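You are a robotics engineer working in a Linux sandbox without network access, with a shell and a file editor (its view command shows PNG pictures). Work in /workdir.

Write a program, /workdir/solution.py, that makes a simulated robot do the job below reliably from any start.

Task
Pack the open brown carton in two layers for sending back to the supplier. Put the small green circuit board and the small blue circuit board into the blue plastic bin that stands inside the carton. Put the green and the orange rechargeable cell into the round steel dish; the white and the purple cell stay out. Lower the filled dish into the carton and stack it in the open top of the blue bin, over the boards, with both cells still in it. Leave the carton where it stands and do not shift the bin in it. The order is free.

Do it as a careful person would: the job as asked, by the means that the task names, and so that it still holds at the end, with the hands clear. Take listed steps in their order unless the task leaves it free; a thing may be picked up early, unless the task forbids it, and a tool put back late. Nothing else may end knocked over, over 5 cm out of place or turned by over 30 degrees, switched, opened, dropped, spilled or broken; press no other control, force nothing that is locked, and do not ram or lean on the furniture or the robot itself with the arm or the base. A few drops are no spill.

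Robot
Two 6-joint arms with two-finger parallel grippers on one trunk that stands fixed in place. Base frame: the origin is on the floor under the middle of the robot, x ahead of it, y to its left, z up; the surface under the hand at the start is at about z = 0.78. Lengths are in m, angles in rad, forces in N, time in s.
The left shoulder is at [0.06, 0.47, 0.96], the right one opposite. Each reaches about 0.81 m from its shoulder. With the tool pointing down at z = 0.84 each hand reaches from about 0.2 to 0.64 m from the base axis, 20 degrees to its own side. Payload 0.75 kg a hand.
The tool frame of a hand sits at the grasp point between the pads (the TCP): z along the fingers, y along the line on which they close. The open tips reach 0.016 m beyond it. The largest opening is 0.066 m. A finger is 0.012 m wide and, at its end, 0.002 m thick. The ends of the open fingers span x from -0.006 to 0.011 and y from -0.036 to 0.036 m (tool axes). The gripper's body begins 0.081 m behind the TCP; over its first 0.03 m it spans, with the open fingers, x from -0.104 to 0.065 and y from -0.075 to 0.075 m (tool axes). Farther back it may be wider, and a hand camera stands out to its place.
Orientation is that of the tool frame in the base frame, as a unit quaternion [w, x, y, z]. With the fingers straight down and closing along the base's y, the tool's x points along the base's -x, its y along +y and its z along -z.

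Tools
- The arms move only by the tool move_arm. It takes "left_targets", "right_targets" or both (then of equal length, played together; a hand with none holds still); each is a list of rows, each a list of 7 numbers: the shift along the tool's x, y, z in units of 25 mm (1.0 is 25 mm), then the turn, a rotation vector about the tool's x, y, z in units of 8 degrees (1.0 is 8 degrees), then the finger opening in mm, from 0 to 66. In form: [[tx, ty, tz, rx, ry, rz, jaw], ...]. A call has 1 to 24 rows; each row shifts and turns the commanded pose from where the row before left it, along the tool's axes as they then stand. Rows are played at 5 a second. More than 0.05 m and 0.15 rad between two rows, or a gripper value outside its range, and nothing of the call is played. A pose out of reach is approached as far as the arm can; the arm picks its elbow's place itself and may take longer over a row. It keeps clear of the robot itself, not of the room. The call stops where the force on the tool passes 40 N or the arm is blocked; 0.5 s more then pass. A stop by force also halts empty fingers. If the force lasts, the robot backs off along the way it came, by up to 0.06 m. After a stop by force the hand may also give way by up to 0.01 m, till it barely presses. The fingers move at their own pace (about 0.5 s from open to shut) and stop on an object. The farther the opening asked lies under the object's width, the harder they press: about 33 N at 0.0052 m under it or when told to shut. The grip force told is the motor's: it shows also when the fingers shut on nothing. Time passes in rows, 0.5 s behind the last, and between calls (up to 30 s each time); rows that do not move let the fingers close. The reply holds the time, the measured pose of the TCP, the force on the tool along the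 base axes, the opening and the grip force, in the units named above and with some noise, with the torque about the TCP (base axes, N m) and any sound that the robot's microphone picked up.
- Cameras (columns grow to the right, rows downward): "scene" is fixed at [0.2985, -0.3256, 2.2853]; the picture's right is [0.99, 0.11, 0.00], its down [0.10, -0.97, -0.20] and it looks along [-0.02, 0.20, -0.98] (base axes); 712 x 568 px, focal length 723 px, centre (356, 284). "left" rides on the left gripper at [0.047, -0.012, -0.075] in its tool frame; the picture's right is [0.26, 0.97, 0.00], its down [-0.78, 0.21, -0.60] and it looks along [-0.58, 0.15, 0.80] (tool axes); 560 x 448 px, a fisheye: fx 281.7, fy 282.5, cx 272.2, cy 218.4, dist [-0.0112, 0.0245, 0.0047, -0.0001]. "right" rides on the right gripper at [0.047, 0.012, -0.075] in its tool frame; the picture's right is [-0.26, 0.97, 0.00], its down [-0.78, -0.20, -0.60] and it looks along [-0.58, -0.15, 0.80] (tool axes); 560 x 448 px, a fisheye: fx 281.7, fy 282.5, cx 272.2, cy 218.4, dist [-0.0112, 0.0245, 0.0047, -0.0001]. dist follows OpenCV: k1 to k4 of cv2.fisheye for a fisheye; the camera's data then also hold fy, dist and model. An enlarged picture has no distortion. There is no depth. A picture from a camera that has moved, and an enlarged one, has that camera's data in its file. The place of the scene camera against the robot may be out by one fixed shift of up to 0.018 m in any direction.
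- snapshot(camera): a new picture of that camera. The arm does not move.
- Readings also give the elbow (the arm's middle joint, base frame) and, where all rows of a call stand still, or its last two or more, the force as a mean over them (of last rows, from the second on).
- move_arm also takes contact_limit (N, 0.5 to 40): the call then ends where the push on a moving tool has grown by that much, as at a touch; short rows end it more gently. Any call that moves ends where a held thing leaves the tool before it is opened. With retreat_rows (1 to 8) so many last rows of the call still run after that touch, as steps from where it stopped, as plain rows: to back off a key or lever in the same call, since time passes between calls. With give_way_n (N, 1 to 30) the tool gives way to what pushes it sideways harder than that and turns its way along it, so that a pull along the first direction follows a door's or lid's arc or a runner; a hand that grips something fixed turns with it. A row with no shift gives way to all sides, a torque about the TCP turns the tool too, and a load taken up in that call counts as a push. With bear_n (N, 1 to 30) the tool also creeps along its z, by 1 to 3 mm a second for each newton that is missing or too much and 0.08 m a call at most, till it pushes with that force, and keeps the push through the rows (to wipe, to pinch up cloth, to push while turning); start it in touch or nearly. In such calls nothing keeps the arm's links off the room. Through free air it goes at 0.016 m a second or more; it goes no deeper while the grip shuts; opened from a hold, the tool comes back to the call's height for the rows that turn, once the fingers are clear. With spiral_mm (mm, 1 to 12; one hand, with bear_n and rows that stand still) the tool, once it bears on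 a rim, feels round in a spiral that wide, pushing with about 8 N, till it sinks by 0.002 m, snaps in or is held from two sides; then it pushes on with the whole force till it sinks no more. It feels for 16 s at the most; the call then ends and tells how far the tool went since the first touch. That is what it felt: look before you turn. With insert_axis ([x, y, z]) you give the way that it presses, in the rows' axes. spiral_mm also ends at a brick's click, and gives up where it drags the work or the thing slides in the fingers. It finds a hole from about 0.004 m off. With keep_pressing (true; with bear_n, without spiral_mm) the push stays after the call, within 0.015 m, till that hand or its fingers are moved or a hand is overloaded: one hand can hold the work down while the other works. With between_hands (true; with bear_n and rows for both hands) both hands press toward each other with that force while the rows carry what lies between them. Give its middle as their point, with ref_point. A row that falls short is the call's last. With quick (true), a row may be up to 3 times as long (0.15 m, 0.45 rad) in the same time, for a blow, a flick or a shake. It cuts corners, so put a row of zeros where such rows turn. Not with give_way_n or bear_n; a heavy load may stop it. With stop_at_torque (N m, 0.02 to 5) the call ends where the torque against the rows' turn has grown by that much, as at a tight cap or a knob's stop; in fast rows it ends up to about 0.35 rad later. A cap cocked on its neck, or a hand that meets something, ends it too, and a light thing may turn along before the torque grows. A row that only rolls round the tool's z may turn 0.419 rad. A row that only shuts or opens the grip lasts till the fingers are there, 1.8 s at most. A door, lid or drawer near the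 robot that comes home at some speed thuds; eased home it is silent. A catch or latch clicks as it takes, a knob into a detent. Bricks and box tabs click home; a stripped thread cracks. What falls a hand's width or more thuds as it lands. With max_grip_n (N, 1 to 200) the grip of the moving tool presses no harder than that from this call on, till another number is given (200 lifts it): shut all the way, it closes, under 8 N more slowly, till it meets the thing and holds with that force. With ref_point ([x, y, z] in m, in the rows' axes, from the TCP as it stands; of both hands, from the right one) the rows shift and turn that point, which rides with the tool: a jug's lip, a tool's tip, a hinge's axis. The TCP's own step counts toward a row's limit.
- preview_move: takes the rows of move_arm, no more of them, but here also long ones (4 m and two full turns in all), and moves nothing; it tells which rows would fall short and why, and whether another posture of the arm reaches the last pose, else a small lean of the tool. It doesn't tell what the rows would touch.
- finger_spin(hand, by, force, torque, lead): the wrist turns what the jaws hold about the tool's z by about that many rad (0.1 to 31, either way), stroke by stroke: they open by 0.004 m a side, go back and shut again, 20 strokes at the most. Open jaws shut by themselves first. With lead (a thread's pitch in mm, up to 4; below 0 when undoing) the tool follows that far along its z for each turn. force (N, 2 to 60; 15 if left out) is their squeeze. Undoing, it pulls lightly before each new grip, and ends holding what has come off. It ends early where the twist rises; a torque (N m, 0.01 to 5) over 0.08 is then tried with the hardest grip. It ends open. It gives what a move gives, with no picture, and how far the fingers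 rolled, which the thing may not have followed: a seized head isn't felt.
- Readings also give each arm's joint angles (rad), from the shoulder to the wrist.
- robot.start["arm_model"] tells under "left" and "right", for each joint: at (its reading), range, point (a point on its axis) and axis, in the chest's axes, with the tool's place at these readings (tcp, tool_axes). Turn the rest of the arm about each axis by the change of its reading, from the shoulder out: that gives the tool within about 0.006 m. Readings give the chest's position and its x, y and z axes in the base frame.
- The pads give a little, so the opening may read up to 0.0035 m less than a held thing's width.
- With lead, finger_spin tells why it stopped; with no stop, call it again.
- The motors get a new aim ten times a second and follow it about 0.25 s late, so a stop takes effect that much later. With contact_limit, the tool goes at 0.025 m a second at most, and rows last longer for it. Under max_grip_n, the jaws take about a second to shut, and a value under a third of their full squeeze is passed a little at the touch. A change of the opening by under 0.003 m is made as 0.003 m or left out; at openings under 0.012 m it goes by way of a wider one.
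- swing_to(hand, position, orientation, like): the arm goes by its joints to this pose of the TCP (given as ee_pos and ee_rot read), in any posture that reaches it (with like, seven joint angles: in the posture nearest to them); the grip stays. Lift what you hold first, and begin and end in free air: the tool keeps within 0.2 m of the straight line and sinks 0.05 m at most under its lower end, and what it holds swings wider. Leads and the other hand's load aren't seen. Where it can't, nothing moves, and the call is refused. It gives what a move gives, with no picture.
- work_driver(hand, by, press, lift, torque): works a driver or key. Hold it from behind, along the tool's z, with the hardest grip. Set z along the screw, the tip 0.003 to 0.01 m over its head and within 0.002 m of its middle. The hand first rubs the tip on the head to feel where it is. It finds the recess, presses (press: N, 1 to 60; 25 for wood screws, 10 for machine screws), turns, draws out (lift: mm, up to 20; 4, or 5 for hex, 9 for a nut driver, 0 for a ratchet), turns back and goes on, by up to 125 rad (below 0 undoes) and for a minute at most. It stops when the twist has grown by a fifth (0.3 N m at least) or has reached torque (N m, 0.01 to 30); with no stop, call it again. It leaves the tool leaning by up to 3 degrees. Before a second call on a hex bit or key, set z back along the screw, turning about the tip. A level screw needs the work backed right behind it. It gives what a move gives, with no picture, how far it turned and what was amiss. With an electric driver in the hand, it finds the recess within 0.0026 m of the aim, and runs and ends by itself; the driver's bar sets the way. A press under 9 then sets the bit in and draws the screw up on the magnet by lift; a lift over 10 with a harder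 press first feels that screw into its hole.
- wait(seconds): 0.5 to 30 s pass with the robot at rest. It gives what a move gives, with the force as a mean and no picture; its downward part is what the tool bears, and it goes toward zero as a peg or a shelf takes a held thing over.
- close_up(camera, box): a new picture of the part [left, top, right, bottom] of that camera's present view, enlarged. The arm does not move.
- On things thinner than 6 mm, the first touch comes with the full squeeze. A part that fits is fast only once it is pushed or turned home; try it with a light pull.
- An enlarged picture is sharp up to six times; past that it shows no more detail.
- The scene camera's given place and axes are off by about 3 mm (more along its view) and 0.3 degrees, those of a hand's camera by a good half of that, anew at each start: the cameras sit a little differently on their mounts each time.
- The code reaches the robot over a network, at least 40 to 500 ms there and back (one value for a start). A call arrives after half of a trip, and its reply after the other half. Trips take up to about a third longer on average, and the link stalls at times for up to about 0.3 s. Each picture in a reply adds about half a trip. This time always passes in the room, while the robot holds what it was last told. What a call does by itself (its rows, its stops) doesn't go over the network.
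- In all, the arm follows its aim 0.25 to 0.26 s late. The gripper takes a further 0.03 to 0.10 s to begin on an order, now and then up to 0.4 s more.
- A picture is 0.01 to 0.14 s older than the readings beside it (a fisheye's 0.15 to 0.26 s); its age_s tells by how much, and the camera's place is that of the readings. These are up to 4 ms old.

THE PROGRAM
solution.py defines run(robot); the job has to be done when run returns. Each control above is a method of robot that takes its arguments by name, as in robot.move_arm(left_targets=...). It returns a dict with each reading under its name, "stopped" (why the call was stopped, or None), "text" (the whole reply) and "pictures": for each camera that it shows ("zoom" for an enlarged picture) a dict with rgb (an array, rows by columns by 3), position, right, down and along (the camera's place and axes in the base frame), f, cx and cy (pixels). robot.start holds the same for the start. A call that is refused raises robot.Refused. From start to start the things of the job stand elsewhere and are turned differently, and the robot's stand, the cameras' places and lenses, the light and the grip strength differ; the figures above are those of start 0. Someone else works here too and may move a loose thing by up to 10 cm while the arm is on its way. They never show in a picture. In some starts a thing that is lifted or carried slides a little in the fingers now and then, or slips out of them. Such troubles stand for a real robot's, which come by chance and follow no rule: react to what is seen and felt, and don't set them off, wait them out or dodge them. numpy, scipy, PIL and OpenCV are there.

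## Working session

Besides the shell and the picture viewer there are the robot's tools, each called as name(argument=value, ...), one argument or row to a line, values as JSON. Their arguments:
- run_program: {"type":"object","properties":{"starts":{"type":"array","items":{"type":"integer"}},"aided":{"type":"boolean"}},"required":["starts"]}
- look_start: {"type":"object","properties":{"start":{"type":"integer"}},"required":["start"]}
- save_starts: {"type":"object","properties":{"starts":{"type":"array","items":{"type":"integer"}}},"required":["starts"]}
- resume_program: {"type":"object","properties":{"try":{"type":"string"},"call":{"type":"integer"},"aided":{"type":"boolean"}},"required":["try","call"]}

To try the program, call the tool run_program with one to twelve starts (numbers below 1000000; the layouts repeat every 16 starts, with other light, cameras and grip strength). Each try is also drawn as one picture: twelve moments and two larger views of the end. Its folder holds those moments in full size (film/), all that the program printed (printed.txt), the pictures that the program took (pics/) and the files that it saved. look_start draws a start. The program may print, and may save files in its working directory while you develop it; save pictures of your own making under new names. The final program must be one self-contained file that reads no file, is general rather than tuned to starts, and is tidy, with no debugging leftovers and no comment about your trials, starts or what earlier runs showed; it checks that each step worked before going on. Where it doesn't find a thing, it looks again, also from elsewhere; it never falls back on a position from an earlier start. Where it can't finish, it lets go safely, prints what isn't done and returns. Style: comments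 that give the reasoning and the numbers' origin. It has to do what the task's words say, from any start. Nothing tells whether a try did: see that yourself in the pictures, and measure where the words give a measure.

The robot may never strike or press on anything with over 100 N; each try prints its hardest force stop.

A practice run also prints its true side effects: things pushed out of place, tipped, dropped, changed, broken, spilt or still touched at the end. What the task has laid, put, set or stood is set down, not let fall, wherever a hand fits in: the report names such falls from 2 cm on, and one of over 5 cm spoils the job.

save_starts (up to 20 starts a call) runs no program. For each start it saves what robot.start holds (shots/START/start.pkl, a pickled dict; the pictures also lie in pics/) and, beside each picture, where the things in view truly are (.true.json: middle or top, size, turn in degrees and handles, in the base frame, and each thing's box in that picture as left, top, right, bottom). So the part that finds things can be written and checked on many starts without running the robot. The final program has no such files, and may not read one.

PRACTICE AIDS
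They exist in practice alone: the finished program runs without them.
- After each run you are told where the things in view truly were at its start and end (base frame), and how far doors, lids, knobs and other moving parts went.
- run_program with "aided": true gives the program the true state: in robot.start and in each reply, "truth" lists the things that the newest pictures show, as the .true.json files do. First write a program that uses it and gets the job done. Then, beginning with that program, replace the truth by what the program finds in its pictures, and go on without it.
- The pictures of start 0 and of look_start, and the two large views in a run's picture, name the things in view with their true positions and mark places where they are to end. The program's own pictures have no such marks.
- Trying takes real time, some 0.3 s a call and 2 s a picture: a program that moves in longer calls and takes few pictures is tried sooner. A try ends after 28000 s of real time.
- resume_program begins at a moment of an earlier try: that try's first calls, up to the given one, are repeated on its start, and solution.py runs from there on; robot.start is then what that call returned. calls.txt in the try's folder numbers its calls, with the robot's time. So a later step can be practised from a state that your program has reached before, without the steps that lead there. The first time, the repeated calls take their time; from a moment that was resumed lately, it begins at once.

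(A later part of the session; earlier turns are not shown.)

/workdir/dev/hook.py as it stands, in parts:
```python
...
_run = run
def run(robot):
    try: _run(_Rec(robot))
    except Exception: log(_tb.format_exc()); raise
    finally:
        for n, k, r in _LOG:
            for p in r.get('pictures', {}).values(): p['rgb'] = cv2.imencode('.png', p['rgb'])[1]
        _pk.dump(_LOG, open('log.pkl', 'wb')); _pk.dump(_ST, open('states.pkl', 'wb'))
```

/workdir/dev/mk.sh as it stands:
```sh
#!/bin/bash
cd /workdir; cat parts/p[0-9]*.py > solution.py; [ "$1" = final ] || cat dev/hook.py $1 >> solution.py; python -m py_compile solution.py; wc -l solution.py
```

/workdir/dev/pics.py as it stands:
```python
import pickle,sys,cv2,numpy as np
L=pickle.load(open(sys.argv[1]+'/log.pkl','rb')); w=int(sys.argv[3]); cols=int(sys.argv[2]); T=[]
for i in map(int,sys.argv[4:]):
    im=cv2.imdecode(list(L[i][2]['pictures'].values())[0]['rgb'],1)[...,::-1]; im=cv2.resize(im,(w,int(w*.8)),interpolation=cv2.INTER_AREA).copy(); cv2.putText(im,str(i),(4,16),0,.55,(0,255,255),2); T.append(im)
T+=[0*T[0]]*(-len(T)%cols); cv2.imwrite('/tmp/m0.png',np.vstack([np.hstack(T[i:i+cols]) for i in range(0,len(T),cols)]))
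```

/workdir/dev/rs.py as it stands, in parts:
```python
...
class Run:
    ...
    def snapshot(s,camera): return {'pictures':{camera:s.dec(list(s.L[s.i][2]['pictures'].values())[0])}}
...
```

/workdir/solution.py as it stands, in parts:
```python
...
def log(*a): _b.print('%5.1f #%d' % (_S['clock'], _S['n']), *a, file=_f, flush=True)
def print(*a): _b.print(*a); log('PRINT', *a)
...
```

resume_program(
  try="018_start12",
  call=171,
  aided=true,
)

```text
start 12: the program crashed; ended at 264 s after 1 calls; force stops 0; side effects: none; picture: runs/020_start12/film.png
truly, at the start (base frame, m): green relay board middle [0.297, 0.372, 0.791], turned 9.0 degrees; repair bin middle [0.34, 0.049, 0.846], turned -86.0 degrees; burnt blue relay board middle [0.426, 0.229, 0.791], turned 0.0 degrees; green rechargeable cell middle [0.433, -0.288, 0.787], turned 91.0 degrees; screw dish top [0.28, -0.29, 0.794], turned 150.0 degrees; orange rechargeable cell middle [0.45, -0.2, 0.787], turned -84.0 degrees; steel parts dish middle [0.28, -0.29, 0.801], turned 150.0 degrees; open carton middle [0.34, 0.05, 0.87], turned -3.0 degrees; power transistor middle [0.506, 0.07, 0.782], turned -90.0 degrees; large blue capacitor middle [0.53, 0.22, 0.822], turned -90.0 degrees; yellow capacitor discharger middle [0.541, 0.135, 0.788], turned -90.0 degrees; power transistor middle [0.536, 0.07, 0.782], turned -90.0 degrees; white rechargeable cell middle [0.58, -0.24, 0.787], turned -90.0 degrees; fresh carbon filter cassette middle [0.55, -0.02, 0.787], turned -90.0 degrees; purple rechargeable cell middle [0.58, -0.28, 0.787], turned -90.0 degrees; power transistor middle [0.566, 0.07, 0.782], turned -90.0 degrees
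truly, at the end (base frame, m): green relay board middle [0.295, 0.034, 0.799], turned -87.0 degrees; repair bin middle [0.34, 0.049, 0.846], turned -86.0 degrees; burnt blue relay board middle [0.392, 0.064, 0.799], turned 93.0 degrees; green rechargeable cell middle [0.277, -0.287, 0.801], turned 128.0 degrees; screw dish top [0.28, -0.29, 0.794], turned 150.0 degrees; orange rechargeable cell middle [0.298, -0.31, 0.801], turned -52.0 degrees; steel parts dish middle [0.28, -0.29, 0.801], turned 150.0 degrees; red probe lead middle [0.337, 0.734, 0.787]; black probe lead middle [0.36, 0.761, 0.79]; flux brush middle [0.495, -0.403, 0.784], turned -90.0 degrees; soldering iron stand middle [0.575, 0.54, 0.808], turned -90.0 degrees; soldering iron middle [0.586, 0.54, 0.823], turned -90.0 degrees
truly, parts that move: test fan rotor turns from 0 (shut) to 360 (open) degrees: 0 at the start, 0 to 0 on the way, 0 at the end; preheater dial turns from 0 (shut) to 140 (open) degrees: 0 at the start, 0 to 0 on the way, 0 at the end
Traceback (most recent call last):
  File "solution.py", line 1581, in run
    try: _run(_Rec(robot))
         ~~~~^^^^^^^^^^^^^
  File "solution.py", line 1589, in _run
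    job.survey(); job.calibrate(arm); job.survey()
    ~~~~~~~~~~^^
  File "solution.py", line 1327, in survey
    whole = room.scene_view()
  File "solution.py", line 1566, in new
    return old(s, *a, **k)
  File "solution.py", line 887, in scene_view
    view = View(picture, self.gains["scene"])
                         ~~~~~~~~~~^^^^^^^^^
KeyError: 'scene'
```

```bash
cd /workdir; python - <<'E'
s=open('dev/hook.py').read()
s=s.replace("def run(robot):\n    try:","def run(robot):\n    for c in ('scene', 'left', 'right'):\n        if c not in robot.start['pictures']: robot.start['pictures'][c] = robot.snapshot(camera=c)['pictures'][c]\n    try:")
open('dev/hook.py','w').write(s)
E
dev/mk.sh dev/x_dish.py
```

```text
1609 solution.py
```

resume_program(
  try="018_start12",
  call=171,
  aided=true,
)

```text
start 12: the program ran to its end; ended at 411 s after 111 calls; force stops 0; side effects: none; picture: runs/021_start12/film.png
truly, at the start (base frame, m): green relay board middle [0.297, 0.372, 0.791], turned 9.0 degrees; repair bin middle [0.34, 0.049, 0.846], turned -86.0 degrees; burnt blue relay board middle [0.426, 0.229, 0.791], turned 0.0 degrees; green rechargeable cell middle [0.433, -0.288, 0.787], turned 91.0 degrees; screw dish top [0.28, -0.29, 0.794], turned 150.0 degrees; orange rechargeable cell middle [0.45, -0.2, 0.787], turned -84.0 degrees; steel parts dish middle [0.28, -0.29, 0.801], turned 150.0 degrees; open carton middle [0.34, 0.05, 0.87], turned -3.0 degrees; power transistor middle [0.506, 0.07, 0.782], turned -90.0 degrees; large blue capacitor middle [0.53, 0.22, 0.822], turned -90.0 degrees; yellow capacitor discharger middle [0.541, 0.135, 0.788], turned -90.0 degrees; power transistor middle [0.536, 0.07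, 0.782], turned -90.0 degrees; white rechargeable cell middle [0.58, -0.24, 0.787], turned -90.0 degrees; fresh carbon filter cassette middle [0.55, -0.02, 0.787], turned -90.0 degrees; purple rechargeable cell middle [0.58, -0.28, 0.787], turned -90.0 degrees; power transistor middle [0.566, 0.07, 0.782], turned -90.0 degrees
truly, at the end (base frame, m): green relay board middle [0.295, 0.034, 0.799], turned -87.0 degrees; repair bin middle [0.34, 0.049, 0.846], turned -86.0 degrees; burnt blue relay board middle [0.392, 0.064, 0.799], turned 93.0 degrees; green rechargeable cell middle [0.246, -0.249, 0.801], turned -52.0 degrees; screw dish top [0.279, -0.289, 0.794], turned 153.0 degrees; orange rechargeable cell middle [0.258, -0.258, 0.801], turned -53.0 degrees; steel parts dish middle [0.279, -0.289, 0.801], turned 153.0 degrees; flux brush middle [0.495, -0.403, 0.784], turned -90.0 degrees; sponge middle [0.59, -0.4, 0.796]; purple rechargeable cell middle [0.58, -0.28, 0.787], turned -90.0 degrees; white rechargeable cell middle [0.58, -0.24, 0.787], turned -90.0 degrees; red probe lead middle [0.337, 0.734, 0.787]; black probe lead middle [0.36, 0.761, 0.79]; open carton middle [0.34, 0.05, 0.87], turned -3.0 degrees; soldering iron stand middle [0.575, 0.54, 0.808], turned -90.0 degrees; soldering iron middle [0.586, 0.54, 0.823], turned -90.0 degrees
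depth 26 lifted open 3.9 [-1.1 62.9 30.1] tilt 1 cells [29.5 15.9] F None
  far side down open 4.2 [-0.1 61.7 33.3] tilt 8 cells [116.4 103.3] F 20.2
  shaken open 4.4 [ 0.9 61.3 33. ] tilt 8 cells [116.8 102.3] F 19.9
  shaken open 4.4 [-0.2 62.  33. ] tilt 7 cells [117.6 103.7] F 20.7
depth 21 lifted open 4.2 [-1.4 63.5 38. ] tilt 1 cells [87.6 56.9] F None
  far side down open 4.2 [ 0.9 61.7 39.6] tilt 7 cells [114.5 102.2] F 19.9
  shaken open 4.2 [ 0.8 62.  39.9] tilt 7 cells [114.6 101.9] F 19.8
  shaken open 4.4 [ 0.  61.8 40.2] tilt 7 cells [115.  102.4] F 20.5
depth 14 lifted open 3.9 [ 1.  63.7 44.4] tilt 1 cells [38.8 34.4] F None
  far side down open 3.9 [ 2.3 61.9 45.3] tilt 6 cells [36.4 32.4] F 19.8
  shaken open 3.9 [ 3.1 62.1 45.7] tilt 7 cells [36.3 32.2] F 20.0
  shaken open 4.7 [ 2.8 58.9 51. ] tilt 12 cells [113.9 101.2] F 19.9
```

```bash
cd /workdir; grep -B6 -A2 "slipped" runs/015_start3/log.txt | cut -c1-200 | head -20; python - <<'E'
import pickle,numpy as np
L=pickle.load(open('runs/018_start14/log.pkl','rb'))
rows=L[81][1]['left_targets']
print(np.round(rows[:8],2))
open('solution.py','w').write('''
import numpy as np
from scipy.spatial.transform import Rotation as R
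rows=%r
def run(robot):
    for a in range(8):
        r=robot.move_arm(left_targets=rows[a:a+1])
        s=robot.snapshot(camera='left')
        t=[t for t in s['truth'] if t['name']=='burnt blue relay board']
        w,x,y,z=r['left_ee_rot']; M=R.from_quat([x,y,z,w]).as_matrix()
        print(a,r['clock'],r['left_ee_pos'][2],r['left_opening'],r['stopped'],[(np.round(M.T@(np.array(t['centre'])-r['left_ee_pos'])*1000,1),t['tilt'],t['yaw']) for t in t])
        if r['stopped']: break
'''%rows)
E
```

```text
107.4 #74   locate blue board bench True ['76:0.93'] [330.4 235.9 780. ] yaw -8 tilt 0.0 true [326. 234. 791.] yaw -8.0 tilt 0 z [0.78, 0.802]
109.3 #75 creep [1.3]
110.9 #76 creep [1.1]
110.9 #76 lowered [ 0.5  0.8 -0.5] [2.6, -2.1, 5.7]
112.5 #77 jaw 0 0.0249
115.3 #78 STOPPED stopped in row 8 (left hand): the held thing left the tool; the commanded pose is now the measured one
115.3 #78 PRINT Setback: the blue board slipped out of the fingers
116.9 #79 jaw 0.011 0.011
120.6 #82   locate dish bench True ['324:0.81'] [ 263.5 -226.3  780. ] yaw 2 tilt 0.0 true [ 261. -229.  801.] yaw 4.0 tilt 0 z [0.78, 0.822]
[[ 0.05 -0.   -0.76  0.   -0.   -0.    0.  ]
 [ 0.05 -0.   -0.76  0.   -0.   -0.    0.  ]
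 [ 0.05 -0.   -0.76  0.   -0.   -0.    0.  ]
 [ 0.05 -0.   -0.76  0.   -0.   -0.    0.  ]
 [ 0.05 -0.   -0.76  0.   -0.   -0.    0.  ]
 [ 0.05 -0.   -0.76  0.   -0.   -0.    0.  ]
 [ 0.05 -0.   -0.76  0.   -0.   -0.    0.  ]
 [ 0.05 -0.   -0.76  0.   -0.   -0.    0.  ]]
```

resume_program(
  try="018_start14",
  call=80,
  aided=true,
)

```text
start 14: the program ran to its end; ended at 130 s after 16 calls; force stops 0; side effects: blue relay board is still touched; picture: runs/022_start14/film.png
truly, at the start (base frame, m): green relay board middle [0.369, 0.323, 0.791], turned 75.0 degrees; repair bin middle [0.34, -0.001, 0.846], turned -86.0 degrees; burnt blue relay board middle [0.382, 0.179, 0.791], turned 23.0 degrees; green rechargeable cell middle [0.421, -0.163, 0.787], turned 166.0 degrees; screw dish top [0.282, -0.204, 0.794], turned -89.0 degrees; orange rechargeable cell middle [0.382, -0.351, 0.787], turned -87.0 degrees; steel parts dish middle [0.282, -0.204, 0.801], turned -89.0 degrees; open carton middle [0.34, 0.0, 0.87], turned -3.0 degrees; large blue capacitor middle [0.53, 0.17, 0.822], turned -90.0 degrees; power transistor middle [0.507, 0.02, 0.782], turned -90.0 degrees; yellow capacitor discharger middle [0.541, 0.085, 0.788], turned -90.0 degrees; fresh carbon filter cassette middle [0.55, -0.07, 0.787], turned -90.0 degrees; power transistor middle [0.537, 0.02, 0.782], turned -90.0 degrees; white rechargeable cell middle [0.58, -0.29, 0.787], turned -90.0 degrees; power transistor middle [0.567, 0.02, 0.782], turned -90.0 degrees; purple rechargeable cell middle [0.58, -0.33, 0.787], turned -90.0 degrees
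truly, at the end (base frame, m): green relay board middle [0.298, -0.012, 0.799], turned -86.0 degrees; repair bin middle [0.34, -0.001, 0.846], turned -86.0 degrees; burnt blue relay board middle [0.381, 0.188, 0.952], turned 22.0 degrees; green rechargeable cell middle [0.421, -0.163, 0.787], turned 166.0 degrees; screw dish top [0.282, -0.204, 0.794], turned -89.0 degrees; orange rechargeable cell middle [0.382, -0.351, 0.787], turned -87.0 degrees; steel parts dish middle [0.282, -0.204, 0.801], turned -89.0 degrees; large blue capacitor middle [0.53, 0.17, 0.822], turned -90.0 degrees; open carton middle [0.34, 0.0, 0.87], turned -3.0 degrees; yellow capacitor discharger middle [0.541, 0.085, 0.788], turned -90.0 degrees; power transistor middle [0.507, 0.02, 0.782], turned -90.0 degrees; power transistor middle [0.537, 0.02, 0.782], turned -90.0 degrees; power transistor middle [0.567, 0.02, 0.782], turned -90.0 degrees; test fan rotor middle [0.65, 0.105, 0.793], turned to 0.0 degrees (shut 0.0, open 360.0); spare cooling fan middle [0.65, 0.105, 0.792], turned -90.0 degrees; soldering iron cord middle [0.637, 0.399, 0.786]
truly, parts that move: multimeter dial turns from 0 (shut) to 120 (open) degrees: 0 at the start, 0 to 0 on the way, 0 at the end; test fan rotor turns from 0 (shut) to 360 (open) degrees: 0 at the start, 0 to 0 on the way, 0 at the end; power supply switch slides from 0 (shut) to 12 (open) mm: -0 at the start, -0 to -0 on the way, -0 at the end; soldering temperature dial turns from 0 (shut) to 180 (open) degrees: 0 at the start, 0 to 0 on the way, 0 at the end
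0 122.1 0.8576 0.0251 None [(array([15. , 24.2, 16.7]), 0, 23.0)]
1 123.1 0.8769 0.0264 None [(array([ 4.7, 22.5, 38.3]), 47, 22.0)]
2 124.1 0.8958 0.0251 None [(array([ 5. , 22.7, 38.2]), 48, 23.0)]
3 125.2 0.9136 0.0251 None [(array([ 4.8, 23. , 38. ]), 47, 23.0)]
4 126.2 0.9326 0.0251 None [(array([ 5. , 23.7, 38.1]), 47, 23.0)]
5 127.2 0.9515 0.0251 None [(array([ 5.4, 23.5, 38. ]), 47, 23.0)]
6 128.2 0.97 0.0251 None [(array([ 5.1, 23.9, 37.4]), 47, 22.0)]
7 129.2 0.9898 0.0251 None [(array([ 5. , 23.2, 38.2]), 47, 22.0)]
```

```bash
cd /workdir; cat dev/lib.py | head -40; grep -E "orange cell" runs/018_start14/log.txt | sed -n '14,50p' | cut -c1-170
```

```text
import pickle, glob, json, sys, time
for _p in sorted(glob.glob('/workdir/parts/p[0-9]*.py')): exec(compile(open(_p).read(), _p, 'exec'))
np.set_printoptions(precision=1, suppress=True, linewidth=170)
def q2m(q): return Rotation.from_quat([q[1], q[2], q[3], q[0]]).as_matrix()
NAMES={'open carton':'carton','repair bin':'bin','green relay board':'green board','burnt blue relay board':'blue board','green rechargeable cell':'green cell','orange rechargeable cell':'orange cell','steel parts dish':'dish'}
def true_frames(things, out=None):
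    out={} if out is None else out
    for t in things:
        n=NAMES.get(t['name'])
        if n:
            x,y,z=t['centre']; yaw=t['yaw']+{'carton':4,'bin':90,'green cell':90,'orange cell':90}.get(n,0)
            out[n]=flat_pose(x,y,z if 'cell' in n else z-t['size'][2]/2,yaw*DEG)
    return out
def draw(view, camera, parts, frames, im=None, col=(255,255,0), k=1):
    im=cv2.resize(np.clip(view.rgb,0,255).astype('u1'),None,fx=k,fy=k) if im is None else im
    for p,f in zip(parts,frames):
        _,px,_=outline_samples(view,camera,p,f)
        for q in px: cv2.circle(im,(int(((q[0]+.5)*k-.5)*16),int(((q[1]+.5)*k-.5)*16)),14,col,-1,cv2.LINE_AA,4)
    return im
def sheet(tiles,cols,out='/tmp/m0.png',w=None):
    if w: tiles=[cv2.resize(t,(w,int(w*t.shape[0]/t.shape[1])),interpolation=cv2.INTER_AREA) for t in tiles]
    H=max(t.shape[0] for t in tiles); W=max(t.shape[1] for t in tiles)
    M=np.zeros((H*((len(tiles)+cols-1)//cols),W*cols,3),'u1')
    for i,t in enumerate(tiles): M[i//cols*H:i//cols*H+t.shape[0],i%cols*W:i%cols*W+t.shape[1]]=t
    cv2.imwrite(out,M[...,::-1])
348.2 #236   locate orange cell dish True ['30:1.00'] [ 274.3 -173.6  801. ] yaw -48 tilt 0.1 true [ 274. -172.  801.] yaw -137.0 tilt 45 z [0.791, 0.811]
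352.5 #241   locate orange cell dish True ['53:0.28', '53:0.72', '53:0.72', '53:0.72', '53:0.72'] [ 275.8 -173.7  801. ] yaw -47 tilt 0.0 true [ 274. -172.  801.] yaw -13
358.6 #245   locate orange cell dish True ['24:0.96'] [ 274.6 -172.8  800.9] yaw -47 tilt 0.2 true [ 274. -172.  801.] yaw -137.0 tilt 45 z [0.791, 0.811]
365.0 #250   locate orange cell dish True ['31:0.97'] [ 274.  -173.3  801. ] yaw -47 tilt 0.0 true [ 274. -172.  801.] yaw -137.0 tilt 45 z [0.791, 0.811]
383.2 #265   locate orange cell dish False []  true [ 253. -114.  787.] yaw -89.0 tilt 75 z [0.778, 0.796]
383.2 #266   locate orange cell bench False ['51:0.35', '53:0.36', '51:0.39']  true [ 253. -114.  787.] yaw -89.0 tilt 75 z [0.778, 0.796]
383.2 #267   locate orange cell bench False ['53:0.32', '51:0.35', '37:0.41']  true [ 253. -114.  787.] yaw -89.0 tilt 75 z [0.778, 0.796]
383.2 #268   locate orange cell bench False ['53:0.17', '52:0.33', '43:0.40']  true [ 253. -114.  787.] yaw -89.0 tilt 75 z [0.778, 0.796]
427.0 #298   locate orange cell bench False ['18:0.17', '18:0.28', '15:0.47']  true [ 253. -114.  787.] yaw -89.0 tilt 75 z [0.778, 0.796]
427.0 #298   locate orange cell dish False ['6:0.00']  true [ 253. -114.  787.] yaw -89.0 tilt 75 z [0.778, 0.796]
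430.3 #300   locate orange cell bench False ['8:0.25', '15:0.47', '11:0.64']  true [ 253. -114.  787.] yaw -89.0 tilt 75 z [0.778, 0.796]
430.3 #300   locate orange cell dish False []  true [ 253. -114.  787.] yaw -89.0 tilt 75 z [0.778, 0.796]
433.3 #302   locate orange cell bench False ['15:0.27', '18:0.33', '18:0.39']  true [ 253. -114.  787.] yaw -89.0 tilt 75 z [0.778, 0.796]
433.3 #302   locate orange cell dish False []  true [ 253. -114.  787.] yaw -89.0 tilt 75 z [0.778, 0.796]
435.4 #304   locate orange cell bench False ['10:0.30', '16:0.31', '15:0.40']  true [ 253. -114.  787.] yaw -89.0 tilt 75 z [0.778, 0.796]
435.4 #304   locate orange cell dish False []  true [ 253. -114.  787.] yaw -89.0 tilt 75 z [0.778, 0.796]
437.8 #306   locate orange cell bench False ['14:0.36', '16:0.38', '17:0.53']  true [ 253. -114.  787.] yaw -89.0 tilt 75 z [0.778, 0.796]
437.8 #306   locate orange cell dish False ['2:0.00', '1:0.00', '0:0.00', '2:0.00', '1:0.00', '0:0.00']  true [ 253. -114.  787.] yaw -89.0 tilt 75 z [0.778, 0.796]
439.8 #308   locate orange cell bench False ['15:0.40', '17:0.41', '9:0.44']  true [ 253. -114.  787.] yaw -89.0 tilt 75 z [0.778, 0.796]
439.8 #308   locate orange cell dish False []  true [ 253. -114.  787.] yaw -89.0 tilt 75 z [0.778, 0.796]
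446.8 #311   locate orange cell bench False ['19:0.00', '16:0.00', '19:0.00']  true [ 253. -114.  787.] yaw -89.0 tilt 75 z [0.778, 0.796]
446.8 #311   locate orange cell dish False ['0:0.00', '5:0.00', '0:0.00', '11:0.18']  true [ 253. -114.  787.] yaw -89.0 tilt 75 z [0.778, 0.796]
449.1 #313   locate orange cell bench False ['0:0.00', '0:0.00', '0:0.00']  true [ 253. -114.  787.] yaw -89.0 tilt 75 z [0.778, 0.796]
449.1 #313   locate orange cell dish False []  true [ 253. -114.  787.] yaw -89.0 tilt 75 z [0.778, 0.796]
452.1 #315   locate orange cell bench False ['16:0.00', '12:0.00', '4:1.00']  true [ 253. -114.  787.] yaw -89.0 tilt 75 z [0.778, 0.796]
452.1 #315   locate orange cell dish False []  true [ 253. -114.  787.] yaw -89.0 tilt 75 z [0.778, 0.796]
454.1 #317   locate orange cell bench False ['15:0.00', '5:0.00', '3:0.00']  true [ 253. -114.  787.] yaw -89.0 tilt 75 z [0.778, 0.796]
454.1 #317   locate orange cell dish False []  true [ 253. -114.  787.] yaw -89.0 tilt 75 z [0.778, 0.796]
456.2 #319   locate orange cell bench False ['10:0.10', '9:0.33', '5:0.40']  true [ 253. -114.  787.] yaw -89.0 tilt 75 z [0.778, 0.796]
456.2 #319   locate orange cell dish False []  true [ 253. -114.  787.] yaw -89.0 tilt 75 z [0.778, 0.796]
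458.2 #321   locate orange cell bench False ['18:0.17', '17:0.18', '13:0.31']  true [ 253. -114.  787.] yaw -89.0 tilt 75 z [0.778, 0.796]
458.2 #321   locate orange cell dish False []  true [ 253. -114.  787.] yaw -89.0 tilt 75 z [0.778, 0.796]
460.2 #329   locate orange cell bench False ['53:0.21', '51:0.35', '51:0.39']  true [ 253. -114.  787.] yaw -89.0 tilt 75 z [0.778, 0.796]
460.2 #330   locate orange cell bench False ['53:0.36', '51:0.39', '51:0.39']  true [ 253. -114.  787.] yaw -89.0 tilt 75 z [0.778, 0.796]
460.2 #331   locate orange cell bench False ['50:0.20', '51:0.35', '52:0.37']  true [ 253. -114.  787.] yaw -89.0 tilt 75 z [0.778, 0.796]
460.2 #332   locate orange cell dish False []  true [ 253. -114.  787.] yaw -89.0 tilt 75 z [0.778, 0.796]
503.4 #362   locate orange cell bench False ['18:0.28', '18:0.28', '15:0.47']  true [ 253. -114.  787.] yaw -89.0 tilt 75 z [0.778, 0.796]
```

```bash
cd /workdir; python dev/pics.py runs/018_start14 3 520 266 267 298 300 302 308
```

```text
(no output)
```

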